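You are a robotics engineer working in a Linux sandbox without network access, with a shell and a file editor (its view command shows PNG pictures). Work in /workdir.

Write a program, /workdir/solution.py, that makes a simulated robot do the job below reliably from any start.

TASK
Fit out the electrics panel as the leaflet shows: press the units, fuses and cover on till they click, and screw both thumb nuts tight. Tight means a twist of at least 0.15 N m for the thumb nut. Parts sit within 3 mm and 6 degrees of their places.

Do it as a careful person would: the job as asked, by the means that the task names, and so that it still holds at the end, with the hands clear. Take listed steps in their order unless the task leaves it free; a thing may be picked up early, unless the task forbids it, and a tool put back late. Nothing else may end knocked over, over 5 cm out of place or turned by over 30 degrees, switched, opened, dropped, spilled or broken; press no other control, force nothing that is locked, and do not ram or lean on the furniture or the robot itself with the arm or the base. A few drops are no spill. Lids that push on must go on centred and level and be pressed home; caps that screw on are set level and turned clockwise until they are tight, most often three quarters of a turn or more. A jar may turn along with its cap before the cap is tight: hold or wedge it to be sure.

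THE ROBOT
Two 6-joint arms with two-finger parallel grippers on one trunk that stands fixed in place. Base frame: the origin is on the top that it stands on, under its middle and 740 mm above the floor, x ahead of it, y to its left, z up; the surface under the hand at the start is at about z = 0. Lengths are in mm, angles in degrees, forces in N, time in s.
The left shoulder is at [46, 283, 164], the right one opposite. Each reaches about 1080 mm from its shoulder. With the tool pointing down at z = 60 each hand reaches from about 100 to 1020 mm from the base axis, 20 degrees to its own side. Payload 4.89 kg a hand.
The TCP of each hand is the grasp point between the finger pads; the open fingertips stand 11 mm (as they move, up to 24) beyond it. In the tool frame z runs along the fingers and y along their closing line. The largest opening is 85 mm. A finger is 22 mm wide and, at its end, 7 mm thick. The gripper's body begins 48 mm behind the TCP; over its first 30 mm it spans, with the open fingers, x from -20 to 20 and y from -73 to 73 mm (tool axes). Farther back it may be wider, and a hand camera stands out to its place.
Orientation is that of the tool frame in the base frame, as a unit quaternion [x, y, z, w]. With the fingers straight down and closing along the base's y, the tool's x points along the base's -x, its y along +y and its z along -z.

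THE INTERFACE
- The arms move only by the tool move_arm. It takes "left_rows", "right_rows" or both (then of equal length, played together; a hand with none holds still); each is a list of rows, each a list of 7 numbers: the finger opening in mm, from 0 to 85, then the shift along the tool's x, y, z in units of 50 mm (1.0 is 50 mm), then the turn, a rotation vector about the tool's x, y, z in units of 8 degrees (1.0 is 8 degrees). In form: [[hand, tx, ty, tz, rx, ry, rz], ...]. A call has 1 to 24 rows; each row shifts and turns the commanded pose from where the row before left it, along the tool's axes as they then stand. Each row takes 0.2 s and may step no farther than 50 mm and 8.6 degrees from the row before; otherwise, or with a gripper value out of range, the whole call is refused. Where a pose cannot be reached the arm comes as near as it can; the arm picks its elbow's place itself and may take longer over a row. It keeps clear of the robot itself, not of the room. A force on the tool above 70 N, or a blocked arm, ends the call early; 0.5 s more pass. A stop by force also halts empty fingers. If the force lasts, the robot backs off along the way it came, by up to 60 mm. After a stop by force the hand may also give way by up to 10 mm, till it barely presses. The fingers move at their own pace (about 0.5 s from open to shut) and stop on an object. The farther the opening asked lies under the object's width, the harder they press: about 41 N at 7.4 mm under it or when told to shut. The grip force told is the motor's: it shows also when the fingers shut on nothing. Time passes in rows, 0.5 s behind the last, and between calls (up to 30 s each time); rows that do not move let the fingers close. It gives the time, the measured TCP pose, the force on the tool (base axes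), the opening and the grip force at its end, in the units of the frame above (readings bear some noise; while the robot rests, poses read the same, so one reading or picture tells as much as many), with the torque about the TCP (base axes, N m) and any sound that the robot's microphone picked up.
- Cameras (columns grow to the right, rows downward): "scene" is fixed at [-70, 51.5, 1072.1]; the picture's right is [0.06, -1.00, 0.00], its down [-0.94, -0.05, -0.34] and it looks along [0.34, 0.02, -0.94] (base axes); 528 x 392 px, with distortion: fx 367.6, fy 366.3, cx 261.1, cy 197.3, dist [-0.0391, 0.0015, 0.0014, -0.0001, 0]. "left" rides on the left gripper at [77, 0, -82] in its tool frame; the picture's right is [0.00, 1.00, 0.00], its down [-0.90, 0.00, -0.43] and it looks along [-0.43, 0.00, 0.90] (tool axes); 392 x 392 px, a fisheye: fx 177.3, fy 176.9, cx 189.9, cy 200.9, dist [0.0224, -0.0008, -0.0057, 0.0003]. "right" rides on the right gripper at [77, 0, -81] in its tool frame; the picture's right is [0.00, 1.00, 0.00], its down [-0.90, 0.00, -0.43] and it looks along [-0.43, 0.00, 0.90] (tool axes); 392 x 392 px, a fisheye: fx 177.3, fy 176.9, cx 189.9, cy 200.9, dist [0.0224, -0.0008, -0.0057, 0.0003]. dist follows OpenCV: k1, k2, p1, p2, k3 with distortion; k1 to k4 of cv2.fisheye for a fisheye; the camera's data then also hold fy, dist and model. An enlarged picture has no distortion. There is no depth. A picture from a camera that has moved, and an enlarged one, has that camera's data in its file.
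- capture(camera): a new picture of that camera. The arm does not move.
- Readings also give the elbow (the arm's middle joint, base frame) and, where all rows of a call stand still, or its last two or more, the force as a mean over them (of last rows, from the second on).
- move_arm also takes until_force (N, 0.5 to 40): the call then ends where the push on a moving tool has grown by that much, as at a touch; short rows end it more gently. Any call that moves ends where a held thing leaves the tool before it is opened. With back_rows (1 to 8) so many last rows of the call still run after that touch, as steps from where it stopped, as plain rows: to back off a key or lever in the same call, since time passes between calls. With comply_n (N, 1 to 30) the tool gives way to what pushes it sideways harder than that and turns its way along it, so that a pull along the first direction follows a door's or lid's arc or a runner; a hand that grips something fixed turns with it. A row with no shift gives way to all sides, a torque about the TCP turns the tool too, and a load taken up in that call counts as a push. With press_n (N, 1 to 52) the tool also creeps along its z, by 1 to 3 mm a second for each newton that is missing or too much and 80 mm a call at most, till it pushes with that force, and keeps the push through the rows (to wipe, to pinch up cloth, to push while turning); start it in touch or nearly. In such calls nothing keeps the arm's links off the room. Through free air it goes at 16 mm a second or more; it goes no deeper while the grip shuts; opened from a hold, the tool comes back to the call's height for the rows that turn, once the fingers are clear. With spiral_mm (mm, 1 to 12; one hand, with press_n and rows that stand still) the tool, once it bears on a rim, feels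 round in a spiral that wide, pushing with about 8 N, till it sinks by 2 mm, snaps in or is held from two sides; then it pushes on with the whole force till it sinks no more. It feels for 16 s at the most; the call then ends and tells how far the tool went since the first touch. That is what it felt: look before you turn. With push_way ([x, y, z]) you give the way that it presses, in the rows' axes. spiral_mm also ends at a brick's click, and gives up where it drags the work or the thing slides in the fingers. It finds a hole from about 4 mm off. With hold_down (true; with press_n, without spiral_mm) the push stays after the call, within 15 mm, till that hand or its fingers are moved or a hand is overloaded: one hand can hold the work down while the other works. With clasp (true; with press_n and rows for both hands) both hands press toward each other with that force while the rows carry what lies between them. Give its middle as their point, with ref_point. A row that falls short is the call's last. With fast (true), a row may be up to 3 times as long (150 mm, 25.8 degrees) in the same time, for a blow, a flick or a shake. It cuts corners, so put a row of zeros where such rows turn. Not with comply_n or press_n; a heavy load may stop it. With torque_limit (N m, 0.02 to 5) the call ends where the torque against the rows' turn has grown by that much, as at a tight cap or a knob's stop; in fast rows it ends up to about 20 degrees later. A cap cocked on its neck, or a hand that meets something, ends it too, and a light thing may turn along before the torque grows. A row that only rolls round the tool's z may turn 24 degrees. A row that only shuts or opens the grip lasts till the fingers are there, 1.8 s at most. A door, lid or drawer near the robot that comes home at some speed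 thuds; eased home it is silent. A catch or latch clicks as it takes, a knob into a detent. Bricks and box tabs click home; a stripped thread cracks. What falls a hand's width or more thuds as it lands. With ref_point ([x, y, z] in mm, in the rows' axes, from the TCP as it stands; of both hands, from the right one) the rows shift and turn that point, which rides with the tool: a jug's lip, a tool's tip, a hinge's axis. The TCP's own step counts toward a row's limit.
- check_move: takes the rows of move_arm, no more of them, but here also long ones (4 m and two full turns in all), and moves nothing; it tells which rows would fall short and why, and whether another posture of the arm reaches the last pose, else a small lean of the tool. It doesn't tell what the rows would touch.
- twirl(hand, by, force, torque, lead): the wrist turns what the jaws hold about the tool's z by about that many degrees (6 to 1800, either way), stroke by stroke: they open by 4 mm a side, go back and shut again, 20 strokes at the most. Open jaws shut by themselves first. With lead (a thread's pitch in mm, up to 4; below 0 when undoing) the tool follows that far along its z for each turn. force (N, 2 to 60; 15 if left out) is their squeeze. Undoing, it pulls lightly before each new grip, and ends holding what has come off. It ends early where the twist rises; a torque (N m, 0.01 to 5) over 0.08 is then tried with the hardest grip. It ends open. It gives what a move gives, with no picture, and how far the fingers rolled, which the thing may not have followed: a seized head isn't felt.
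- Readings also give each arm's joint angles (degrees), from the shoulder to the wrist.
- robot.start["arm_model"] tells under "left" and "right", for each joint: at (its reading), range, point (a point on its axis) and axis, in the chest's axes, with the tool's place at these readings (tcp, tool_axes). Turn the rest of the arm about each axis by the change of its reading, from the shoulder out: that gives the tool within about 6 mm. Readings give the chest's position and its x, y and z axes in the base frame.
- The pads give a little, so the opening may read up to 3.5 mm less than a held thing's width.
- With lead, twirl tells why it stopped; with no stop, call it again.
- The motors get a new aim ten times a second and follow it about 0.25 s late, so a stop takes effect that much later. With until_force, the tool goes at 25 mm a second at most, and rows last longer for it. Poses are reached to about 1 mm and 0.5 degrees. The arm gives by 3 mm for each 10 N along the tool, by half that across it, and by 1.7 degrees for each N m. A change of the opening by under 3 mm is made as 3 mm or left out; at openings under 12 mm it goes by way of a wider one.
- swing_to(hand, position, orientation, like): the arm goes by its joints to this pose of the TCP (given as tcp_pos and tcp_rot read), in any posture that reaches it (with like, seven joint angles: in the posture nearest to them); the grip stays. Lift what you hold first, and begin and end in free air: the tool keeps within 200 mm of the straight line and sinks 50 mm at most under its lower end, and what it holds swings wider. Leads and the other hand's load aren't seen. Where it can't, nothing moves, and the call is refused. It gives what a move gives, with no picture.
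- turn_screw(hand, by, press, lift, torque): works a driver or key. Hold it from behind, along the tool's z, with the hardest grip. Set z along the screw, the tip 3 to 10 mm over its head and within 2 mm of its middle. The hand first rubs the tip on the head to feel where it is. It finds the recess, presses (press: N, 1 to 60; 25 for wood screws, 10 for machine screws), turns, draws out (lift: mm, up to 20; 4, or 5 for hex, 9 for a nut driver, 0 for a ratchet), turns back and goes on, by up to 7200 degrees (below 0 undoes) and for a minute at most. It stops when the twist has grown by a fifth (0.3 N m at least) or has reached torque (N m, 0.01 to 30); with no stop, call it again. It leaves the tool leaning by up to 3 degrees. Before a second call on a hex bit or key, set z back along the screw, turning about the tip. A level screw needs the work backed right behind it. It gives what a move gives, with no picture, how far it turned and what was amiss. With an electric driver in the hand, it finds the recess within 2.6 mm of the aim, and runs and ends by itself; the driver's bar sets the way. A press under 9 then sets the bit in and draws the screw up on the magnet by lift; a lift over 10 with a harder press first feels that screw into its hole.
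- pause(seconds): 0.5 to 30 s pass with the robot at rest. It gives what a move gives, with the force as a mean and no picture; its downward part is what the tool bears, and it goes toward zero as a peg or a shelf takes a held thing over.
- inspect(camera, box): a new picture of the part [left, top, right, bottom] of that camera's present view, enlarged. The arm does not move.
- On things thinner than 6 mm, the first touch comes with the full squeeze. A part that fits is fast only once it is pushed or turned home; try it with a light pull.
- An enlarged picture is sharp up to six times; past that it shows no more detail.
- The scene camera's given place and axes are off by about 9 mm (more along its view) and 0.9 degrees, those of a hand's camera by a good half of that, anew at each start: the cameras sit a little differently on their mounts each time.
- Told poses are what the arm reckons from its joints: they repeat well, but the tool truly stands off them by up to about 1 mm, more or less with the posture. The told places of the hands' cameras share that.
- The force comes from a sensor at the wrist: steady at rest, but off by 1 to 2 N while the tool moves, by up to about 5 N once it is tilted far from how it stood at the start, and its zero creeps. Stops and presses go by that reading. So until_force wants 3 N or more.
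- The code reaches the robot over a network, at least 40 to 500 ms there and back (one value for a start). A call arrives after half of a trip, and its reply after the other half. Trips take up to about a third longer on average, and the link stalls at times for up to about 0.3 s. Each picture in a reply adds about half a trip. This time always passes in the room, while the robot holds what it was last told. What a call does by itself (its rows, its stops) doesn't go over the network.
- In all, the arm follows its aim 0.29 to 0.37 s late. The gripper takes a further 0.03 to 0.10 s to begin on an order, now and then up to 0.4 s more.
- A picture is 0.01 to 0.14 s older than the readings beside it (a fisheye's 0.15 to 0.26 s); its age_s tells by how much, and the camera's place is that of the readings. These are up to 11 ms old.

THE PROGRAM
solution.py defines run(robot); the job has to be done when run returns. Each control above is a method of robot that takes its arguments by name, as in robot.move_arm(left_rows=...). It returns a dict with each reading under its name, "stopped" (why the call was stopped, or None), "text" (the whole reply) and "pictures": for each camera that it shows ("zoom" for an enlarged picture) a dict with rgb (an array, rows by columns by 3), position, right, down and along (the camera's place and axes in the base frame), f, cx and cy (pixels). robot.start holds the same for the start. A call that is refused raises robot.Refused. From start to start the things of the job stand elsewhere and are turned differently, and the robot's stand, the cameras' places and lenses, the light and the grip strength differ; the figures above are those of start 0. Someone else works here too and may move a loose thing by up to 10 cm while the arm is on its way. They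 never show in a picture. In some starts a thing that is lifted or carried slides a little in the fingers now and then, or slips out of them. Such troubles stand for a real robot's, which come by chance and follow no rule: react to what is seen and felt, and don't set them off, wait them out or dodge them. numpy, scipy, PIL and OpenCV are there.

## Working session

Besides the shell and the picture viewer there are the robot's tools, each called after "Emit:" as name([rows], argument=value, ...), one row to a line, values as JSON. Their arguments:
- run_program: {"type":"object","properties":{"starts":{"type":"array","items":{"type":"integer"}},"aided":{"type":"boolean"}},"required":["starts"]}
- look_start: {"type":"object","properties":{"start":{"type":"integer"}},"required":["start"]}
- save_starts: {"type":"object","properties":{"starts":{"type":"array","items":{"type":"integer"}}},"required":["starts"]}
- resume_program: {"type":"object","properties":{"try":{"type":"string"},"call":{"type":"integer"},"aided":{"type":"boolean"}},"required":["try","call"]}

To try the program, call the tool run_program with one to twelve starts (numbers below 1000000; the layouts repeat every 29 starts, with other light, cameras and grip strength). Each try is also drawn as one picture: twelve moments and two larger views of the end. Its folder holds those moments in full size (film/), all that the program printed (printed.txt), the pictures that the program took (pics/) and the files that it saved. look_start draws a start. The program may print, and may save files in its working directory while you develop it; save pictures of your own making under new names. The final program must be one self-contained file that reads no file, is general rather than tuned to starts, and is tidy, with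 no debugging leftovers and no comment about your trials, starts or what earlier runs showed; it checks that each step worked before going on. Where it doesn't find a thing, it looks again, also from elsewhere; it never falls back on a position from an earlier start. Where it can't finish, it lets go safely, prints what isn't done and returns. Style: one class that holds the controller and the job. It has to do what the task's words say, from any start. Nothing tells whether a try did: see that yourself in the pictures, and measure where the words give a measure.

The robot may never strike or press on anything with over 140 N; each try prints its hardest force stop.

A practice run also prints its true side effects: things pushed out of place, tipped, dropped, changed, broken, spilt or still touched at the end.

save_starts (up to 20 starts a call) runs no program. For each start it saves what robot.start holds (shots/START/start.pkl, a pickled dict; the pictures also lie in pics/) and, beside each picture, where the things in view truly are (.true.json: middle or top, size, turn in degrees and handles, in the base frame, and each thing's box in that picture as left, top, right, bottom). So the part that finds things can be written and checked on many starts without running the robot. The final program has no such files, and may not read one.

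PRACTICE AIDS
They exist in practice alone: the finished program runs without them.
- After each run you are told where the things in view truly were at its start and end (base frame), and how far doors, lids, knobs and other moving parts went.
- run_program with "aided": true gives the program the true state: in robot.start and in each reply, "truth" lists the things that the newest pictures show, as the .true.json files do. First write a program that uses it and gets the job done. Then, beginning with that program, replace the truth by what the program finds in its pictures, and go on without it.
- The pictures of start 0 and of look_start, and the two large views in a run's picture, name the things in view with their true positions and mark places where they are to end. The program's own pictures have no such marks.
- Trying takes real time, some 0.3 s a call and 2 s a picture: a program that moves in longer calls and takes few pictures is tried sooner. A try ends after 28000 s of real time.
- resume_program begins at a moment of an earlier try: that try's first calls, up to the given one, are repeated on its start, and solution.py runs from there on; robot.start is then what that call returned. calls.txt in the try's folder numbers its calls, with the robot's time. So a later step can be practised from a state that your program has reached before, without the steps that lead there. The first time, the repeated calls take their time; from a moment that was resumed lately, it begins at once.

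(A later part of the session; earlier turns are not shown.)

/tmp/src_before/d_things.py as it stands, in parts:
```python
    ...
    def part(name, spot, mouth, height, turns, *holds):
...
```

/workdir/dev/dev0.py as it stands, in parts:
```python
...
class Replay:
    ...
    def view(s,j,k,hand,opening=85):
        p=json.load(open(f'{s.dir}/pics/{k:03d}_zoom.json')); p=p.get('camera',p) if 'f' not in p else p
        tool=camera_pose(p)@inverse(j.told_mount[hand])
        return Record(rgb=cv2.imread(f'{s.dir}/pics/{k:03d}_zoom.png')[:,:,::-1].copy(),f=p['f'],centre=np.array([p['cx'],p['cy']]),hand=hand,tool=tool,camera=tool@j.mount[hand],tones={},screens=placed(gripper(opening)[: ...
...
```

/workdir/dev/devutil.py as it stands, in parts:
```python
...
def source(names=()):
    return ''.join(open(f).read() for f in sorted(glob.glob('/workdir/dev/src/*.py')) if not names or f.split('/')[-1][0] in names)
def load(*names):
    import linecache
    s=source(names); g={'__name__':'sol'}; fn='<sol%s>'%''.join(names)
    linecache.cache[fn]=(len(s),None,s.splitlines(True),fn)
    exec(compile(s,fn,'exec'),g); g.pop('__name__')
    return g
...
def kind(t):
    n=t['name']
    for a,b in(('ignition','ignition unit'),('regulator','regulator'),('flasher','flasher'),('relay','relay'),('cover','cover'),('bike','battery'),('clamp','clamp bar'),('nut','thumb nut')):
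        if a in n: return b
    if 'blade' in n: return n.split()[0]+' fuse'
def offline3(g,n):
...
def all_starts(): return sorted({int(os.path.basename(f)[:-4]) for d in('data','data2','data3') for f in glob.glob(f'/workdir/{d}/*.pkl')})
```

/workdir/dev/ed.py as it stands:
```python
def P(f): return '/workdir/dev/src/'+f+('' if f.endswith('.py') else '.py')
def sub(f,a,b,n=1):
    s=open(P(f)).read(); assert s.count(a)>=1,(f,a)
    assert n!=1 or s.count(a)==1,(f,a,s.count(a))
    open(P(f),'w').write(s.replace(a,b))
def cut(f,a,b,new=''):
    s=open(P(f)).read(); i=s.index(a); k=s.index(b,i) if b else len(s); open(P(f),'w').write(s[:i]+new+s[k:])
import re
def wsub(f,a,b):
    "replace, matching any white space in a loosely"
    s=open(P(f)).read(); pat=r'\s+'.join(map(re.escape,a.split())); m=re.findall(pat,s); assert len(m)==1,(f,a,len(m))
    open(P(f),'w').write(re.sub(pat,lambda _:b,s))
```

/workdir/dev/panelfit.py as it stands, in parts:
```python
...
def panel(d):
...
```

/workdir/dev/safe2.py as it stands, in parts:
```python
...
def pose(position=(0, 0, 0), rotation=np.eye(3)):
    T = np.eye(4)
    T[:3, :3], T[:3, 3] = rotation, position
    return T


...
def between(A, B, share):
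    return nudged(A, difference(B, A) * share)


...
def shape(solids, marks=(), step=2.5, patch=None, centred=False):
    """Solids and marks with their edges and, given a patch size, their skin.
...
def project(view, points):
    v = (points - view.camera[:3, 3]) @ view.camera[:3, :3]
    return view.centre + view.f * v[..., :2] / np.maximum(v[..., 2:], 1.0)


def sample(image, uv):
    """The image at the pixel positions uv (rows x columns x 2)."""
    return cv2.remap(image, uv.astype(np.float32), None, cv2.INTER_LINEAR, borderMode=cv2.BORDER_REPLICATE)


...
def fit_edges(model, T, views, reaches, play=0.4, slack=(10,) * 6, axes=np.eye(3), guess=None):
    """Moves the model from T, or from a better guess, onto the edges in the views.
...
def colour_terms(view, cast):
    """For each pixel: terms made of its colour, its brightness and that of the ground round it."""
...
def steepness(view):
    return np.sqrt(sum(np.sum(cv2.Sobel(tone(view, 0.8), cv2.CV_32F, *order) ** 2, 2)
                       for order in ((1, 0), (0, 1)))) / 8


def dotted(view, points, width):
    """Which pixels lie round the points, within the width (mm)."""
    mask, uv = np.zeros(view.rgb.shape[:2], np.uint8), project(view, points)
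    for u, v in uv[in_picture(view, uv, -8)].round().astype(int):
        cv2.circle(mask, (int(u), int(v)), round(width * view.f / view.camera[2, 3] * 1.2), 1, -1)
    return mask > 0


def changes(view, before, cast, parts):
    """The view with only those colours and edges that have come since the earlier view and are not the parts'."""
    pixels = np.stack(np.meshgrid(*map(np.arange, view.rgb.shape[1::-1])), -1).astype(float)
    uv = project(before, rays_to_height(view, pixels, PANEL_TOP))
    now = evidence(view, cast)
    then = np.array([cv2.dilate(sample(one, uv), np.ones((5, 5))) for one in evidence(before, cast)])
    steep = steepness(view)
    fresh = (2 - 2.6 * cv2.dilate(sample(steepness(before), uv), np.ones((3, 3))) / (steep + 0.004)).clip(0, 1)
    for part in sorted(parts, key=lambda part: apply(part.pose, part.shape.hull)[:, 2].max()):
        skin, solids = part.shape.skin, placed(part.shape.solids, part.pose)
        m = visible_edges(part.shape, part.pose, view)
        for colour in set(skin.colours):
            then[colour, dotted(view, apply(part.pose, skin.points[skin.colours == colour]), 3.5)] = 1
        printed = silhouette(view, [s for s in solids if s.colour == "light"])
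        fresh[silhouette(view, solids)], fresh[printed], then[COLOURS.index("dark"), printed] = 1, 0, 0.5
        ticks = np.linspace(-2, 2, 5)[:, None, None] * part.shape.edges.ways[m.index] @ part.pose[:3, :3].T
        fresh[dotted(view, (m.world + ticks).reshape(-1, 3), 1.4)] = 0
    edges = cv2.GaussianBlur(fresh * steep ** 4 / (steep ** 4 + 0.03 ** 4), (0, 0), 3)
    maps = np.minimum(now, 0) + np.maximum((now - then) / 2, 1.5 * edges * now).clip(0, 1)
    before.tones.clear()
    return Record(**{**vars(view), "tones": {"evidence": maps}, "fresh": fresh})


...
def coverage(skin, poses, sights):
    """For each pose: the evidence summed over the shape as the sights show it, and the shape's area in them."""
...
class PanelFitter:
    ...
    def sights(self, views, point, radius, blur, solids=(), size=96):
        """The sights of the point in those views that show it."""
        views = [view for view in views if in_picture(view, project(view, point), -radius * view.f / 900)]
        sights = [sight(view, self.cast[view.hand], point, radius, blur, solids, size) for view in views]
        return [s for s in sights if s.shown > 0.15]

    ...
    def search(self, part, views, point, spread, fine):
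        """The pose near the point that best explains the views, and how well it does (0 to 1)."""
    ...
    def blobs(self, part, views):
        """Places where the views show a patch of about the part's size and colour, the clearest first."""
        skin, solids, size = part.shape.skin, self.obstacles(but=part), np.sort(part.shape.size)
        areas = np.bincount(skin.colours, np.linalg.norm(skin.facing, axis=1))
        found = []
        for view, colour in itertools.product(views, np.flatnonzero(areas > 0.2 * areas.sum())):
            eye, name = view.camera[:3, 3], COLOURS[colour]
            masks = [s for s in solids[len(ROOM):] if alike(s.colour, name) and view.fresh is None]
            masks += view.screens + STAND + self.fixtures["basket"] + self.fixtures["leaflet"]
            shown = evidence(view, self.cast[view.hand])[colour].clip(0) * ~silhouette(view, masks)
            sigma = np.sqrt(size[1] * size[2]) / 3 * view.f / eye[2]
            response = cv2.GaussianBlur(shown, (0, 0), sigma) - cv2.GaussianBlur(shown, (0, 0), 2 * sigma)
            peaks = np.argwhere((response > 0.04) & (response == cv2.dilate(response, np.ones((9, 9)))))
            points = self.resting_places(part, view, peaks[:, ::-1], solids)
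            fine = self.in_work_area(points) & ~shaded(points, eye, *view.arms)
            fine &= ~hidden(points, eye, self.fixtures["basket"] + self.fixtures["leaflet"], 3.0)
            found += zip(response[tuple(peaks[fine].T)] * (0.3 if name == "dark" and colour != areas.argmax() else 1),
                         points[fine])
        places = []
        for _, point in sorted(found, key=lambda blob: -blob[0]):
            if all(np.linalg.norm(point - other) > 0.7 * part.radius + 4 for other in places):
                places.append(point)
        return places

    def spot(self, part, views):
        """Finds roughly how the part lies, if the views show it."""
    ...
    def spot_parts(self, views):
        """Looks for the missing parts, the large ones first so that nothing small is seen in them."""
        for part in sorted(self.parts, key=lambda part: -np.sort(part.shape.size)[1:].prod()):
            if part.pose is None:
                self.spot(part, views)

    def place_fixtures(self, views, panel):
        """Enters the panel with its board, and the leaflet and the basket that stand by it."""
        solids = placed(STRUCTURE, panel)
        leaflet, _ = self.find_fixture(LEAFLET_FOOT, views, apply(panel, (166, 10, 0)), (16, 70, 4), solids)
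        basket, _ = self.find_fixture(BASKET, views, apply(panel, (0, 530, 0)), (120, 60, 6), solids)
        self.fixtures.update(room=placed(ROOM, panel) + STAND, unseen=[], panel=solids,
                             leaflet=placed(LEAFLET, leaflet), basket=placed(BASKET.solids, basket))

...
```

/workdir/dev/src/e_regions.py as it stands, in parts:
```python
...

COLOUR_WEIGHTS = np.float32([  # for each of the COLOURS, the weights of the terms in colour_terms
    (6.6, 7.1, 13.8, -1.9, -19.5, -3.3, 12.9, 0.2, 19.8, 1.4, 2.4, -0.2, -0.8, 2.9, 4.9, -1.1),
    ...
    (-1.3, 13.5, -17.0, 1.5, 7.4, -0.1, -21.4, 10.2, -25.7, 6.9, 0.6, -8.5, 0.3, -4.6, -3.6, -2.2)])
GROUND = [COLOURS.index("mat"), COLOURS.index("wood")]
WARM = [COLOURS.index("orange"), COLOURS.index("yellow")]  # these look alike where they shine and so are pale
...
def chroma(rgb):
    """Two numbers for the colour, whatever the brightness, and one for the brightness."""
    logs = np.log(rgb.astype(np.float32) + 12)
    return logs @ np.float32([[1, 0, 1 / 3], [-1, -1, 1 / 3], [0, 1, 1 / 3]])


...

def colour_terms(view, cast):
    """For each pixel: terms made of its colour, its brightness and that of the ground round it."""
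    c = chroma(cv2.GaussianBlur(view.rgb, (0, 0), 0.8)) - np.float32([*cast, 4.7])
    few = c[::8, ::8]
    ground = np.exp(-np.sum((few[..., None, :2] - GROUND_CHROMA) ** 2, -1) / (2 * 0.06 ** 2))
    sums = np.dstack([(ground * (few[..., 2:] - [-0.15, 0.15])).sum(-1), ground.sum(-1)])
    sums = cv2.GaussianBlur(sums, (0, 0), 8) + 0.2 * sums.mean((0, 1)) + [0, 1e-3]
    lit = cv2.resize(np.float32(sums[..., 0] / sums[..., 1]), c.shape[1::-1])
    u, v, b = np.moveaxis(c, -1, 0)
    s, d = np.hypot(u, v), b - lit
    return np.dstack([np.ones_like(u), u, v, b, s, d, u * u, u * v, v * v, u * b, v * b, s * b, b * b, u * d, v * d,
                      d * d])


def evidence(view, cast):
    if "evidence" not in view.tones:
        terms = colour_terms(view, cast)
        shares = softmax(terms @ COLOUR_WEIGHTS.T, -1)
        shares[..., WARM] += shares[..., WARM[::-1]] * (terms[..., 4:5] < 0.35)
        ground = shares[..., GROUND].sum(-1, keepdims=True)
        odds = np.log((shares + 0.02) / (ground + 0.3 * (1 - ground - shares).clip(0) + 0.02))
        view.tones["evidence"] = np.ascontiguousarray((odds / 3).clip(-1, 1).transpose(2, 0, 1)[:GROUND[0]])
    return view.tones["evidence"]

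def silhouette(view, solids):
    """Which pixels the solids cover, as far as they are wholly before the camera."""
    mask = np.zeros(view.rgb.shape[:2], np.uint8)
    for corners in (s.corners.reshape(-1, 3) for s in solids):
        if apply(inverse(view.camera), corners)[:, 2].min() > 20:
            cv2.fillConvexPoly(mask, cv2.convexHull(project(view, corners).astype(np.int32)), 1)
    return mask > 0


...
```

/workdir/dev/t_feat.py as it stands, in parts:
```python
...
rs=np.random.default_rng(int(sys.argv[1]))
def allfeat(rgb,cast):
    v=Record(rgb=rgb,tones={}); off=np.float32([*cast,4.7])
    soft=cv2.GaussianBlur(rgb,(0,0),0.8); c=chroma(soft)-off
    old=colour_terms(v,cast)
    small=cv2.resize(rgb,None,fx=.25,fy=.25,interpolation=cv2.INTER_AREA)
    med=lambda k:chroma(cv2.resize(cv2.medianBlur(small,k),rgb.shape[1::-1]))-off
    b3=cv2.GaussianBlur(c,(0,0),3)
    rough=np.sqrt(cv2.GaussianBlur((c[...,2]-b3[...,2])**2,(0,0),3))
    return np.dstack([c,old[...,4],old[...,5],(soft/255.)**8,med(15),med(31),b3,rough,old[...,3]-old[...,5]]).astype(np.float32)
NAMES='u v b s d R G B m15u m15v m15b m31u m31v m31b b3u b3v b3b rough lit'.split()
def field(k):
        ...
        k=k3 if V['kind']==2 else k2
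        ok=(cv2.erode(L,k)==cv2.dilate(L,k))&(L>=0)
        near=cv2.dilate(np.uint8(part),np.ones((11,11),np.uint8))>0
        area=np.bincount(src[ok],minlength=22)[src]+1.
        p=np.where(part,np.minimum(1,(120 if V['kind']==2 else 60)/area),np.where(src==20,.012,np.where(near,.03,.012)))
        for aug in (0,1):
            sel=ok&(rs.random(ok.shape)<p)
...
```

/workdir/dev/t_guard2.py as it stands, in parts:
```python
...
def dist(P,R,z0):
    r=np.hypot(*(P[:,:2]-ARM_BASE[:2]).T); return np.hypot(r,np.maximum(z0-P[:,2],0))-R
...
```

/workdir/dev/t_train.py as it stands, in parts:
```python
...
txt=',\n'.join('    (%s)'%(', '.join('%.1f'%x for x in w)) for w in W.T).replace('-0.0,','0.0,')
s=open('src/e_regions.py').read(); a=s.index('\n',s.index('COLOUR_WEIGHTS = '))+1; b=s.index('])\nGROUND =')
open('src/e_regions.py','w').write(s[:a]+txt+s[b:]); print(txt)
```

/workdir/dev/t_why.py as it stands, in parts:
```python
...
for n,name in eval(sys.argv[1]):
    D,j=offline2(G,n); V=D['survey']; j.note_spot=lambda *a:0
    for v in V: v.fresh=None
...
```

```bash
cd /workdir/dev; cat > t_mlp.py <<'EOF'
from devutil import *
G=load('a','e'); globals().update(G); np.set_printoptions(suppress=True,precision=2,linewidth=200)
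NAMES='u v b s d R G B m15u m15v m15b m31u m31v m31b b3u b3v b3b rough lit'.split()
R=np.vstack([np.load(f'/workdir/lab/F{i}.npy') for i in(0,1)]); rs=np.random.default_rng(0)
y,src,st,aug,kd=R[:,-5:].T.astype(int); F=R[:,:-5]
bright=np.isin(st,[101,294,241,276,248,267,201,270,211,222,208,271,238])
test=np.isin(st,eval(sys.argv[3]) if len(sys.argv)>3 else [294,276,208,3,7,12,17,52,56])
def ev(shares,s):
    shares=shares.copy(); shares[:,WARM]+=shares[:,WARM[::-1]]*(s[:,None]<0.35)
    ground=shares[:,GROUND].sum(-1,keepdims=True)
    return (np.log((shares+.02)/(ground+.3*(1-ground-shares).clip(0)+.02))/3).clip(-1,1)[:,:7]
def report(name,shares,sel):
    E=ev(shares,F[sel,3]); Y=y[sel]
    for tag,m in (('norm',~bright[sel]&(aug[sel]==0)),('brig',bright[sel]&(aug[sel]==0)),('aug ',aug[sel]==1)):
        p=m&(src[sel]<20)
        print(name,tag,'true',np.array([E[p&(Y==k),k].mean() for k in range(7)]),'weak%',np.array([100*(E[p&(Y==k),k]<.1).mean() for k in range(7)]).round().astype(int),'false',(100*E[m&(Y>6)].clip(0).mean(0)).round(1))
def train(X,idx,H,steps=30000,bs=512):
    mu,sd=X[idx].mean(0),X[idx].std(0); Xn=((X-mu)/sd).astype(np.float32); d=X.shape[1]
    P=[rs.normal(0,1/np.sqrt(d),(d,H)),rs.normal(0,.3,H),rs.normal(0,1/np.sqrt(H),(H,9)),np.zeros(9)]; P=[p.astype(np.float32) for p in P]
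    M=[0*p for p in P]; V=[0*p for p in P]; Y1=(np.eye(9)*.99+.01/9).astype(np.float32)
    for t in range(1,steps+1):
        b=idx[rs.integers(len(idx),size=bs)]; x=Xn[b]+rs.normal(0,.02,(bs,d)).astype(np.float32); h=np.tanh(x@P[0]+P[1]); a=h@P[2]+P[3]; a-=a.max(1,keepdims=True); p=np.exp(a); p/=p.sum(1,keepdims=True)
        g=(p-Y1[y[b]])/bs; gh=(g@P[2].T)*(1-h*h); Gs=[x.T@gh+1e-4*P[0],gh.sum(0),h.T@g+3e-5*P[2],g.sum(0)]
        lr=.012*(.5+.5*np.cos(np.pi*t/steps))
        for p_,m,v,g_ in zip(P,M,V,Gs):
            m+=.1*(g_-m); v+=.002*(g_*g_-v); p_-=np.float32(lr)*m/(np.sqrt(v/(1-.998**t))+1e-7)
    W1=np.vstack([P[1]-(mu/sd)@P[0],P[0]/sd[:,None]]); W2=np.vstack([P[3],P[2]]); W2-=W2.mean(1,keepdims=True)
    return W1,W2
def run_(X,W1,W2): return softmax(np.tanh(X@W1[1:]+W1[0])@W2[1:]+W2[0],-1)
w=np.where(aug==1,.5,np.where(bright,1.3,1))*np.where(src==20,.6,1)*~test
idx=np.concatenate([rs.choice(len(y),m*6,p=w*(y==k)/(w*(y==k)).sum()) for k,m in enumerate([22000,16000,6000,5000,8000,7000,5000,24000,30000])])
if not test.any(): test=rs.random(len(y))<.3
if sys.argv[1]=='old':
    u,v,b,s,d=F[test,:5].T; T=np.c_[np.ones(len(u)),u,v,b,s,d,u*u,u*v,v*v,u*b,v*b,s*b,b*b,u*d,v*d,d*d]; report('old',softmax(T@COLOUR_WEIGHTS.T,-1),test)
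else:
  for spec in sys.argv[1].split(','):
    X=F[:,[NAMES.index(k) for k in spec.split()]]; H=int(sys.argv[2]); W1,W2=train(X,idx,H); p=run_(X[test],W1,W2)
    print(spec,H,'loss',-np.mean([np.log(p[y[test]==k,k]).mean() for k in range(9)]).round(3)); report('new',p,test); np.savez(f'/tmp/mlp_{spec.replace(" ","")}_{H}.npz',W1=W1,W2=W2)
EOF
python t_mlp.py old; (python t_mlp.py "u v b s d,u v b s m15u m15v m15b,u v b s m31u m31v m31b" 16 > o1.txt 2>&1 & python t_mlp.py "u v b s m31u m31v m31b rough,u v b s d m31u m31v m31b rough b3u b3v b3b" 16 > o2.txt 2>&1; wait); cat o1.txt o2.txt
```

```text
old norm true [0.83 0.7  0.94 0.98 0.47 0.95 0.91] weak% [ 5 14  2  1 35  1  3] false [0.2 0.1 0.1 0.  0.  0.  0. ]
old brig true [0.62 0.62 0.69 0.78 0.42 0.99 0.52] weak% [14 19 14 12 33  0 25] false [0.5 2.8 0.  0.  4.2 4.2 0. ]
old aug  true [0.62 0.52 0.67 0.65 0.27 0.89 0.51] weak% [14 23 16 19 43  5 23] false [1.1 1.8 0.  0.  2.8 3.  0. ]
u v b s d 16 loss 0.399
new norm true [0.81 0.81 0.97 0.99 0.6  0.89 0.98] weak% [ 6  8  2  0 25  6  1] false [0.2 0.1 0.1 0.  0.  0.  0. ]
new brig true [0.62 0.7  0.85 0.91 0.36 0.99 0.65] weak% [15 11  6  3 48  1 22] false [0.2 2.2 0.  0.  0.8 0.7 0. ]
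new aug  true [0.56 0.54 0.79 0.76 0.35 0.87 0.71] weak% [17 20 10 11 42 10 14] false [0.5 1.9 0.  0.  1.3 0.9 0.1]
u v b s m15u m15v m15b 16 loss 0.392
new norm true [0.78 0.73 0.96 0.99 0.71 0.95 0.99] weak% [ 6  8  2  1 14  1  0] false [0.3 0.1 0.1 0.  0.  0.  0. ]
new brig true [0.45 0.69 0.82 0.91 0.54 0.99 0.62] weak% [22  8  7  3 29  0 21] false [0.2 1.2 0.  0.  0.7 0.6 0. ]
new aug  true [0.48 0.53 0.78 0.73 0.41 0.91 0.69] weak% [21 19 11 12 34  2 14] false [0.6 1.2 0.  0.  0.7 0.6 0.1]
u v b s m31u m31v m31b 16 loss 0.369
new norm true [0.81 0.79 0.95 0.99 0.7  0.93 0.99] weak% [ 6  9  2  0 12  2  0] false [0.3 0.1 0.1 0.  0.1 0.  0. ]
new brig true [0.58 0.66 0.79 0.92 0.61 1.   0.62] weak% [17 14  9  3 11  0 22] false [0.2 0.3 0.  0.  0.7 0.6 0. ]
new aug  true [0.53 0.57 0.77 0.75 0.42 0.9  0.7 ] weak% [20 21 11 12 31  5 15] false [0.6 0.5 0.  0.  0.7 0.5 0. ]
u v b s m31u m31v m31b rough 16 loss 0.338
new norm true [0.83 0.83 0.96 0.99 0.73 0.94 0.99] weak% [ 5  6  2  1 12  2  0] false [0.3 0.1 0.1 0.  0.1 0.  0. ]
new brig true [0.59 0.7  0.8  0.91 0.61 1.   0.68] weak% [18 14  7  3 12  0 18] false [0.3 0.1 0.  0.  0.8 0.6 0. ]
new aug  true [0.61 0.61 0.77 0.77 0.46 0.89 0.73] weak% [17 17 10 12 28  6 13] false [0.7 0.4 0.  0.  0.7 0.5 0. ]
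u v b s d m31u m31v m31b rough b3u b3v b3b 16 loss 0.305
new norm true [0.87 0.86 0.96 0.99 0.75 0.96 0.99] weak% [ 4  7  2  0 10  2  0] false [0.3 0.1 0.1 0.  0.  0.  0. ]
new brig true [0.72 0.74 0.85 0.93 0.6  1.   0.69] weak% [12 13  5  2 14  0 17] false [0.3 0.6 0.  0.  0.7 0.6 0. ]
new aug  true [0.69 0.66 0.79 0.78 0.51 0.91 0.76] weak% [12 16 10 11 25  4 12] false [0.7 0.5 0.  0.  0.6 0.5 0. ]
```

```bash
cd /workdir/dev; cp -r src src_bak2; python - <<'EOF'
s=open('t_feat.py').read()
s=s.replace("ok=(cv2.erode(L,k)==cv2.dilate(L,k))&(L>=0)","Lg=np.minimum(L,7); ok=(cv2.erode(Lg,k)==cv2.dilate(Lg,k))&(L>=0)")
s=s.replace("for aug in (0,1):","for aug in (0,1,1):")
s=s.replace("np.where(near,.03,.012)))","np.where(near,.03,np.where(cv2.erode(L,k3)!=cv2.dilate(L,k3),.04,.01))))")
s=s.replace("old=colour_terms(v,cast)\n","\n").replace("old[...,4],old[...,5],(soft/255.)**8,med(15),med(31),b3,rough,old[...,3]-old[...,5]]","np.hypot(c[...,0],c[...,1]),med(31),b3,rough,(soft.max(2)/255.)**8]")
open('t_feat.py','w').write(s)
s=open('t_mlp.py').read()
s=s.replace("NAMES='u v b s d R G B m15u m15v m15b m31u m31v m31b b3u b3v b3b rough lit'.split()","NAMES='u v b s mu mv mb bu bv bb rough top'.split()")
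s=s.replace("def ev(","""for n in set(st):
    a=np.flatnonzero((st==n)&(aug==0)&(src<20)&(rs.random(len(y))<.22)); b=np.flatnonzero((st==n)&(aug==0)&(src==20)); F[a,4:7]=F[rs.choice(b,len(a)),4:7]
def ev(""")
s=s.replace("w=np.where(aug==1,.5,","w=np.where(aug==1,.3,")
s=s.replace("    W1=np.vstack([P[1]","""        if t==int(steps*.8):
            W1=np.vstack([P[1]-(mu/sd)@P[0],P[0]/sd[:,None]]).round(1); fixed=[(W1[1:]*sd[:,None]).astype(np.float32),(W1[0]+mu@W1[1:]).astype(np.float32)]
        if t>=int(steps*.8): P[0][:],P[1][:]=fixed
    W1=np.vstack([P[1]""").replace("return W1,W2","return W1.round(1),W2.round(1)").replace("steps=30000","steps=60000")
open('t_mlp.py','w').write(s)
EOF
(python t_feat.py 0 > o1.txt 2>&1 & python t_feat.py 1 > o2.txt 2>&1; wait); cat o1.txt o2.txt
(python t_mlp.py "u v b s mu mv mb bu bv bb rough,u v b s mu mv mb rough,u v b s mu mv mb bu bv bb rough top" 16 > o1.txt 2>&1 & python t_mlp.py "u v b s mu mv mb bu bv bb rough,u v b s mu mv mb rough" 24 > o2.txt 2>&1; wait); cat o1.txt o2.txt
```

```text
(602646, 17) [141169 104536  61709  10838  18510  10330  11043  96416 148095]
(949361, 17) [216540 155231  86570  21723  24098  21213  22334 155510 246142]
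u v b s mu mv mb bu bv bb rough 16 loss 0.364
new norm true [0.82 0.78 0.95 0.99 0.79 0.96 0.99] weak% [5 9 2 0 8 2 0] false [0.4 0.1 0.1 0.  0.1 0.  0. ]
new brig true [0.58 0.7  0.82 0.93 0.64 1.   0.74] weak% [19 11  7  3 12  0 13] false [0.3 0.8 0.  0.  0.8 0.6 0. ]
new aug  true [0.63 0.6  0.78 0.83 0.49 0.85 0.74] weak% [15 18 10  8 27  6 13] false [0.9 0.6 0.1 0.  0.7 0.4 0. ]
u v b s mu mv mb rough 16 loss 0.398
new norm true [0.76 0.8  0.95 0.99 0.72 0.95 0.99] weak% [ 8  7  2  0 13  2  1] false [0.3 0.1 0.1 0.  0.1 0.  0. ]
new brig true [0.49 0.71 0.84 0.92 0.58 1.   0.69] weak% [25  9  6  2 17  0 15] false [0.3 0.6 0.  0.  0.7 0.5 0. ]
new aug  true [0.55 0.62 0.77 0.81 0.43 0.84 0.72] weak% [20 17 11  8 32  8 14] false [0.8 0.6 0.1 0.  0.7 0.4 0. ]
u v b s mu mv mb bu bv bb rough top 16 loss 0.356
new norm true [0.8  0.82 0.95 1.   0.76 0.97 0.99] weak% [ 7  7  2  0 10  0  0] false [0.3 0.1 0.1 0.  0.  0.  0. ]
new brig true [0.55 0.74 0.83 0.96 0.64 1.   0.71] weak% [22 11  7  1 14  0 17] false [0.4 0.4 0.  0.  0.8 0.7 0. ]
new aug  true [0.6  0.64 0.77 0.9  0.48 0.87 0.75] weak% [18 17 12  4 28  6 13] false [0.8 0.4 0.1 0.  0.7 0.5 0. ]
u v b s mu mv mb bu bv bb rough 24 loss 0.357
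new norm true [0.79 0.82 0.96 0.99 0.79 0.96 0.99] weak% [7 8 2 0 8 2 0] false [0.3 0.1 0.1 0.  0.1 0.  0. ]
new brig true [0.52 0.71 0.85 0.94 0.65 1.   0.71] weak% [23 13  6  2 12  0 16] false [0.3 0.3 0.  0.  0.7 0.6 0. ]
new aug  true [0.6  0.64 0.81 0.83 0.52 0.85 0.73] weak% [17 18  9  7 24  7 13] false [0.8 0.4 0.1 0.  0.6 0.4 0. ]
u v b s mu mv mb rough 24 loss 0.388
new norm true [0.76 0.81 0.96 1.   0.73 0.94 0.99] weak% [ 8  7  2  0 13  2  0] false [0.3 0.1 0.1 0.  0.1 0.  0. ]
new brig true [0.49 0.72 0.81 0.91 0.59 1.   0.67] weak% [24 10  7  3 17  0 17] false [0.3 0.8 0.  0.  0.7 0.5 0. ]
new aug  true [0.55 0.62 0.77 0.83 0.46 0.83 0.71] weak% [19 16 11  7 29  9 15] false [0.7 0.7 0.1 0.  0.6 0.3 0. ]
```

```bash
cd /workdir/dev; sed -i "s#glob.glob('/workdir/dev/src/\*.py')#glob.glob('/workdir/dev/'+os.environ.get('SRC','src')+'/*.py')#" devutil.py; cat > putnet.py <<'EOF'
import sys,re,numpy as np
Z=np.load(sys.argv[1]); s=open('/workdir/dev/src/e_regions.py').read()
def table(W): return ',\n'.join('    ('+', '.join(f'{x+0:.1f}'.replace('-0.0','0.0') for x in r)+')' for r in W)
a=s.index('# A small network') if '# A small network' in s else s.index('COLOUR_WEIGHTS ='); b=s.index('GROUND = ')
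s=s[:a]+f'''# A small network tells colours apart in dim light and in glare: 16 units weigh the colour_terms, and each of the
# COLOURS weighs the units.
UNIT_WEIGHTS = np.float32([
{table(Z['W1'])}])
COLOUR_WEIGHTS = np.float32([
{table(Z['W2'].T)}])
'''+s[b:]
open('/workdir/dev/src/e_regions.py','w').write(s)
EOF
python putnet.py /tmp/mlp_uvbsmumvmbbubvbbrough_16.npz; python - <<'EOF'
from ed import *
cut('e_regions','def colour_terms(','def silhouette(','''def colour_terms(view, cast):
    """For each pixel: its colour and saturation, the colours far round it and close by, and how rough it is there."""
    white = np.float32([*cast, 4.7])
    own = chroma(cv2.GaussianBlur(view.rgb, (0, 0), 0.8)) - white
    usual = cv2.medianBlur(cv2.resize(view.rgb, None, fx=0.25, fy=0.25, interpolation=cv2.INTER_AREA), 31)
    far, near = chroma(cv2.resize(usual, own.shape[1::-1])) - white, cv2.GaussianBlur(own, (0, 0), 3)
    rough = np.sqrt(cv2.GaussianBlur((own - near)[..., 2] ** 2, (0, 0), 3))
    return np.dstack([np.ones_like(rough), own, np.hypot(own[..., 0], own[..., 1]), far, near, rough])


def evidence(view, cast):
    if "evidence" not in view.tones:
        terms = colour_terms(view, cast)
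        shares = softmax(COLOUR_WEIGHTS[:, 0] + np.tanh(terms @ UNIT_WEIGHTS) @ COLOUR_WEIGHTS[:, 1:].T, -1)
        shares[..., WARM] += shares[..., WARM[::-1]] * (terms[..., 4:5] < 0.35)
        ground = shares[..., GROUND].sum(-1, keepdims=True)
        odds = np.log((shares + 0.02) / (ground + 0.3 * (1 - ground - shares).clip(0) + 0.02))
        view.tones["evidence"] = np.ascontiguousarray((odds / 3).clip(-1, 1).transpose(2, 0, 1)[:GROUND[0]])
    return view.tones["evidence"]


''')
EOF
sed -n 6,36p src/e_regions.py | cut -c1-130; cat > t_bench.py <<'EOF'
from devutil import *
G=load(); globals().update(G); np.set_printoptions(suppress=True,precision=1,linewidth=200); Q={}; E={}; W={}
class J(PanelFitter):
    def note_spot(s,part,q): part.q=q
S=all_starts() if sys.argv[1]=='all' else eval(sys.argv[1]); out=[]
for n in S:
    D,j=offline3(G,n); j.__class__=J; del j.note_spot; V=D['survey']
    j.place_fixtures(V,between(j.panel['left'],j.panel['right'],.5))
    j.spot_parts(V)
    for p in j.parts:
        ts=[t for t in D['truth'] if kind(t)==p.name]; dist=lambda T:min(np.linalg.norm(T[:3,3]-t['centre']) for t in ts)
        if p.pose is None or dist(p.pose)>max(6,p.radius*.4): out.append(f'{n}:{p.name}:{p.pose is not None and round(dist(p.pose))}:{p.q:.2f}')
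        else: Q.setdefault(p.name,[]).append(p.q)
    if 'x' in sys.argv[2:]:
      for t,W_ in D['close']:
        c=np.array(t['centre']); p=min([p for p in j.parts if p.name==kind(t)],key=lambda p:1e3 if p.pose is None else np.linalg.norm(p.pose[:3,3]-c))
        if len(W_)<2: continue
        T,q=None,0
        for spread in (6,12,8):
            if q<.8: T,q=max((T,q),j.search(p,W_,c+j.random.normal(0,2,3),spread,True),key=lambda f:f[1])
        E.setdefault(p.name,[]).append(q)
        if T is None or q<.6 or np.linalg.norm(T[:3,3]-c)>3: out.append(f'EX{n}:{p.name}:{T is not None and round(np.linalg.norm(T[:3,3]-c))}:{q:.2f}')
print(' | '.join(out))
for d in (Q,E): print(' '.join(f'{k[:7]} {min(v):.2f}/{np.percentile(v,15):.2f}/{np.median(v):.2f}' for k,v in d.items()))
EOF
B="[101,294,241,276,248,267,201,270,211,222,208,271,238]"; (SRC=src_bak2 python t_bench.py $B x > o1.txt 2>&1 & python t_bench.py $B x > o2.txt 2>&1; wait); cat o1.txt o2.txt
```

```text
# ----------------------------------------------------------------------------

# A small network tells colours apart in dim light and in glare: 16 units weigh the colour_terms, and each of the
# COLOURS weighs the units.
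UNIT_WEIGHTS = np.float32([
    (0.4, -0.7, 1.0, 2.2, -3.7, 0.4, 1.5, 0.3, 2.7, -6.3, 2.8, -0.2, -0.3, 0.3, -2.1, -1.5),
    (2.7, -1.4, -0.3, 0.8, -1.7, 3.6, 3.3, -0.5, 2.9, -1.4, 2.7, -1.2, -0.2, -5.1, 3.6, 0.3),
    (-0.1, 3.0, -0.1, -0.6, -2.9, -1.2, -0.2, 1.1, -0.4, 1.0, 0.4, 8.5, -7.5, -4.4, 0.1, 4.8),
    (0.8, -0.5, 1.2, 0.2, 0.5, -0.7, 0.3, 1.1, -0.6, 4.3, -0.8, 2.2, 0.6, -0.6, 1.2, 0.6),
    (-0.7, 3.2, -2.8, -0.6, 3.1, -1.2, -0.8, -1.7, -3.1, -1.4, -1.9, -1.7, -4.9, 6.0, 8.7, 7.3),
    (-2.1, 0.1, -1.1, -0.3, 0.0, -7.3, 0.2, 0.5, -3.5, 2.2, 2.2, 1.4, 0.4, 0.5, 0.3, -1.4),
    (0.0, -1.8, -0.8, 7.3, 2.2, 0.4, 0.9, -0.8, -3.1, -1.8, -1.3, -9.2, 0.1, 0.9, -0.1, -1.0),
    (2.5, -0.5, 2.0, 2.2, -1.0, 0.7, 0.7, 0.8, 0.2, -0.8, -0.3, -4.4, -2.2, 0.8, 0.3, -0.1),
    (4.1, -7.9, 4.6, 2.8, -0.3, 3.3, 1.8, -0.6, 7.6, -0.5, -7.1, 0.0, 3.0, -6.0, 0.0, 1.5),
    (-2.5, -3.0, 1.1, 3.2, -5.5, -0.9, 9.6, 4.9, -3.1, -3.4, 2.7, 2.8, -0.6, -5.5, 1.4, 2.8),
    (-3.7, -0.2, -1.5, -1.4, 0.9, 0.5, -1.4, -1.1, -0.7, 4.3, -0.9, 2.1, 1.7, 0.7, -1.1, 0.0),
    (-1.4, 6.5, 0.6, 0.0, 2.6, 14.9, 0.4, -8.2, -9.2, -2.7, -2.3, 4.0, 4.3, -0.2, -2.8, 0.5)])
COLOUR_WEIGHTS = np.float32([
    (-0.2, 0.5, -0.7, -0.9, 2.0, 2.2, 0.6, 1.5, -0.5, -0.6, -1.9, 1.4, 0.8, -1.6, -1.6, 0.1, -2.7),
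    (-0.9, -1.3, -0.7, 1.6, -1.5, 0.5, -0.3, 3.2, -2.0, -0.1, 0.1, 1.4, -0.5, 2.2, 1.6, -2.3, 2.3),
    (1.2, 0.3, 1.3, -0.2, 0.2, -1.0, 0.1, 0.0, 2.0, -1.5, -0.7, -0.1, -0.5, 1.1, -0.9, 0.3, 1.4),
    (1.6, 0.1, -0.6, -0.5, -0.4, -1.1, 0.0, 0.3, -0.7, -0.5, -0.1, -2.0, 0.4, -0.7, -1.8, 0.2, 0.4),
    (0.3, -0.1, -2.1, 0.8, 0.4, 1.4, -2.3, -1.3, -2.3, 1.8, 1.1, -2.5, 1.4, -1.2, 2.1, -1.1, 1.0),
    (1.1, -0.3, 1.7, -0.6, 0.2, 1.0, 0.3, 0.2, 0.7, 1.4, 1.7, -1.4, 0.9, 0.4, 0.7, 1.0, -1.3),
    (1.7, 0.8, -0.5, 0.0, -0.4, 1.9, 0.6, -1.2, -0.4, -2.3, 0.3, 1.6, 0.8, -1.4, -1.3, 0.4, -0.9),
    (-3.8, -1.4, 1.3, -0.5, -0.2, -1.8, 0.7, -1.6, 2.1, 1.9, -1.5, 0.7, -2.1, 0.0, 0.9, -0.7, 0.3),
    (-0.9, 1.5, 0.2, 0.3, -0.3, -3.1, 0.2, -1.0, 1.2, -0.1, 1.1, 0.9, -1.2, 1.2, 0.3, 2.1, -0.4)])
GROUND = [COLOURS.index("mat"), COLOURS.index("wood")]
WARM = [COLOURS.index("orange"), COLOURS.index("yellow")]  # these look alike where they shine and so are pale
GROUND_CHROMA = np.array([(-0.21, -0.15), (0.18, -0.26)])

101:regulator:False:0.30 | 101:relay:658:0.54 | 101:yellow fuse:False:0.30 | 101:thumb nut:509:0.65 | EX101:relay:1:0.49 | EX101:thumb nut:False:0.00 | 294:regulator:False:0.30 | EX294:relay:0:0.41 | EX294:ignition unit:1:0.19 | 238:flasher:11:1.00
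ignitio 0.72/0.83/1.00 flasher 0.44/0.58/0.73 red fus 0.60/0.69/0.87 blue fu 0.44/0.86/0.98 green f 0.36/0.64/0.84 cover 0.70/0.87/0.93 battery 0.64/0.69/0.76 clamp b 0.83/0.90/0.94 thumb n 0.53/0.95/1.16 relay 0.58/0.86/0.98 yellow  0.72/0.87/1.00 regulat 0.31/0.41/0.56
regulat 0.70/0.71/0.80 flasher 0.75/0.80/0.97 ignitio 0.19/0.79/1.11 relay 0.41/0.51/0.95 cover 0.84/0.94/1.05 yellow  0.70/0.93/1.08 green f 0.73/0.87/0.99 thumb n 0.00/0.92/0.97 clamp b 0.85/0.95/0.99 battery 0.92/0.94/0.99 red fus 1.00/1.03/1.04 blue fu 0.93/1.03/1.09
101:flasher:False:0.30 | 101:yellow fuse:129:0.35 | EX294:ignition unit:1:0.43 | 201:regulator:14:0.84 | 238:flasher:10:1.21
ignitio 0.76/0.93/1.06 regulat 0.53/0.54/0.78 relay 0.67/0.87/1.02 red fus 0.68/0.81/0.95 blue fu 0.68/0.92/1.07 green f 0.59/0.68/0.95 cover 0.72/0.84/0.94 battery 0.63/0.67/0.74 clamp b 0.90/0.95/1.02 thumb n 0.77/0.92/1.07 flasher 0.69/0.75/0.84 yellow  0.81/0.96/1.05
regulat 0.76/0.78/0.88 flasher 0.84/0.90/0.95 ignitio 0.43/0.82/1.13 relay 0.77/0.88/1.03 cover 0.92/0.94/1.10 yellow  0.82/0.95/1.12 green f 0.88/1.00/1.05 thumb n 0.91/0.95/0.98 clamp b 0.90/1.00/1.04 battery 0.79/0.91/0.97 red fus 1.01/1.05/1.09 blue fu 1.02/1.04/1.09
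```

```bash
cd /workdir/dev; sed -i 's/D,j=offline2(G,n)/D,j=offline3(G,n)/' t_why.py; python t_why.py "[(101,'yellow fuse'),(101,'flasher'),(294,'ignition unit'),(201,'regulator')]"; cat > t_why2.py <<'EOF'
from devutil import *
G=load(); globals().update(G); np.set_printoptions(suppress=True,precision=2,linewidth=200)
rows=[]
for n,name in eval(sys.argv[1]):
    D,j=offline3(G,n); j.place_fixtures(D['survey'],between(j.panel['left'],j.panel['right'],.5))
    p=[p for p in j.parts if p.name==name][0]; t,V=[(t,V) for t,V in D['close'] if kind(t)==name][0]; c=np.array(t['centre'])
    T,q=j.search(p,V,c,6,True); S=j.sights(V,c,1.25*p.radius+11,p.radius/14)
    print(n,name,round(q,2),'colour',np.divide(*coverage(p.shape.skin,T[None],S)),'borne',fit_edges(p.shape,T,V,(1,.8))[1])
    k=np.bincount(p.shape.skin.colours).argmax(); row=[]
    for v in (V*2)[:3]: row+=[cv2.resize(v.rgb,(166,166)),cv2.resize(np.dstack([np.uint8(evidence(v,j.cast[v.hand])[k]*127+127)]*3),(166,166))]
    rows.append(np.hstack(row))
cv2.imwrite('/tmp/b.png',np.vstack(rows)[:,:,::-1])
EOF
python t_why2.py "[(294,'ignition unit'),(101,'flasher'),(101,'yellow fuse')]"; python -c "
import cv2,numpy as np
a,b=cv2.imread('/tmp/a.png'),cv2.imread('/tmp/b.png'); cv2.imwrite('/tmp/a.png',np.vstack([a[:750,:996],b]))"
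```

```text
101 yellow fuse cast [ 7.2 -4.2] blobs 77 near rank 54 11 q 0.51 err 1 colour [0.1] like 0.43 fine 0.42
101 flasher cast [ 7.2 -4.2] blobs 46 near rank 6 12 q 0.56 err 1 colour [0.2] like 0.47 fine 0.57
294 ignition unit cast [ 3.8 -3.4] blobs 14 near rank 0 8 q 0.94 err 3 colour [0.5] like 0.67 fine 0.71
201 regulator cast [2. 0.] blobs 7 near rank 0 5 q 0.77 err 15 colour [0.4] like 0.51 fine 0.85
294 ignition unit 0.42 colour [-0.19] borne 0.5926730964564749
101 flasher 0.84 colour [0.17] borne 0.671486391393713
101 yellow fuse 0.82 colour [0.28] borne 0.7514111919110013
```

View /tmp/a.png

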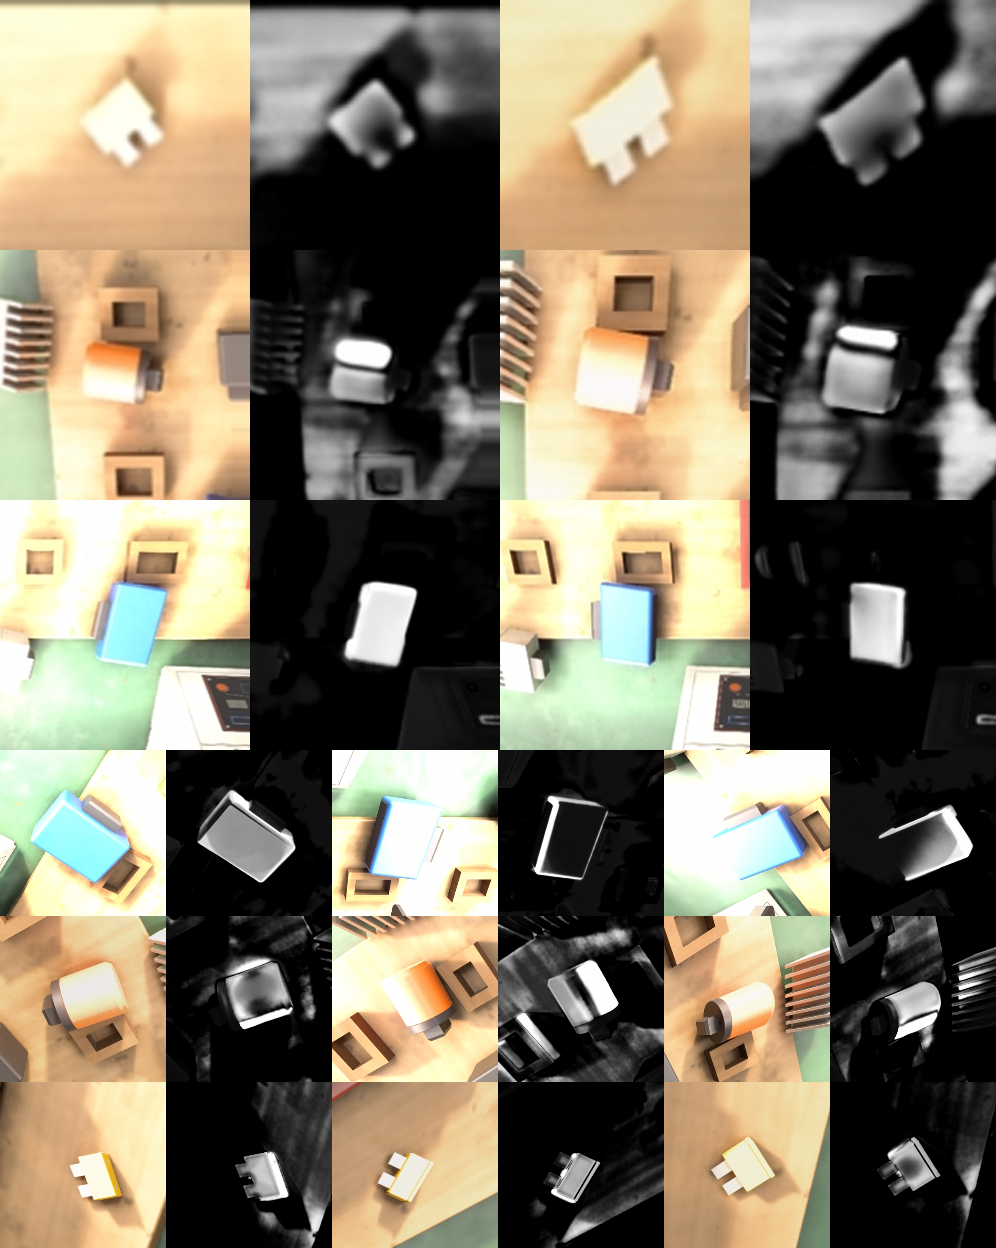

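```bash
cd /workdir/dev; python - <<'EOF'
from ed import *
sub('e_regions','''        view.tones["evidence"] = np.ascontiguousarray((odds / 3).clip(-1, 1).transpose(2, 0, 1)[:GROUND[0]])
''','''        least = np.interp(view.rgb.min(2), (200, 245), (-1, -0.15)).astype(np.float32)  # glare may hide any colour
        view.tones["evidence"] = np.ascontiguousarray((odds / 3).transpose(2, 0, 1)[:GROUND[0]].clip(least, 1))
''')
sub('e_regions','''def dotted(''','''def sharpness(view):
    """For each pixel: whether a sharp edge runs through it (0 to 1)."""
    return 1 - 1 / (1 + (steepness(view) / 0.03) ** 4)


def dotted(''')
sub('e_regions','''    steep = steepness(view)
    fresh = (2 - 2.6 * cv2.dilate(sample(steepness(before), uv), np.ones((3, 3))) / (steep + 0.004)).clip(0, 1)
''','''    old_edges = cv2.dilate(sample(steepness(before), uv), np.ones((3, 3)))
    fresh = (2 - 2.6 * old_edges / (steepness(view) + 0.004)).clip(0, 1)
''')
sub('e_regions','fresh * steep ** 4 / (steep ** 4 + 0.03 ** 4)','fresh * sharpness(view)')
sub('n_look','''            peaks = np.argwhere(''','''            response *= (sigma * cv2.GaussianBlur(sharpness(view), (0, 0), sigma)).clip(0.2, 1)
            peaks = np.argwhere(''')
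sub('n_look','a patch of about the part\'s size and colour, the clearest first','a sharply bounded patch of the part\'s size and colour, the clearest first')
EOF
python t_why.py "[(101,'yellow fuse'),(101,'flasher'),(294,'ignition unit'),(294,'regulator'),(101,'regulator')]";python t_why2.py "[(294,'ignition unit')]"
```

```text
101 yellow fuse cast [ 7.2 -4.2] blobs 75 near rank 53 20 q 0.54 err 2 colour [0.2] like 0.44 fine 0.43
101 flasher cast [ 7.2 -4.2] blobs 48 near rank 6 12 q 0.57 err 1 colour [0.2] like 0.47 fine 0.58
294 ignition unit cast [ 3.8 -3.4] blobs 14 near rank 0 8 q 0.94 err 1 colour [0.5] like 0.66 fine 0.71
294 regulator cast [ 3.8 -3.4] blobs 27 near rank 0 5 q 0.55 err 6 colour [0.3] like 0.36 fine 0.40
101 regulator cast [ 7.2 -4.2] blobs 14 near rank 0 7 q 0.78 err 1 colour [0.2] like 0.66 fine 0.66
294 ignition unit 0.71 colour [0.04] borne 0.5952469090854511
```

```bash
cd /workdir/dev; cat > t_blob.py <<'EOF'
from devutil import *
G=load(); globals().update(G); np.set_printoptions(suppress=True,precision=1,linewidth=200)
n,name=eval(sys.argv[1]); D,j=offline3(G,n); V=D['survey']; j.place_fixtures(V,between(j.panel['left'],j.panel['right'],.5))
p=[p for p in j.parts if p.name==name][0]; t=np.array([t for t in D['truth'] if kind(t)==name][0]['centre'])
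for o in sorted(j.parts, key=lambda part: -np.sort(part.shape.size)[1:].prod()):
    if o is p: break
    j.spot(o,V)
B=j.blobs(p,V); c=np.bincount(p.shape.skin.colours).argmax(); a=[];b=[]
for v in [V[i] for i in eval(sys.argv[2])]:
    im=v.rgb.copy()
    for k,q in enumerate(B[:14]): cv2.putText(im,str(k),tuple(project(v,q).astype(int)),0,.45,(255,0,255),1)
    a.append(im); b.append(np.dstack([np.uint8(evidence(v,j.cast[v.hand])[c].clip(0)*255),np.uint8(sharpness(v)*160),np.uint8(sharpness(v)*160)]))
cv2.imwrite('/tmp/a.png',np.vstack([np.hstack(a),np.hstack(b)])[:,:,::-1])
EOF
python t_blob.py "(101,'yellow fuse')" "[10,12,13]"
```

```text
(no output)
```

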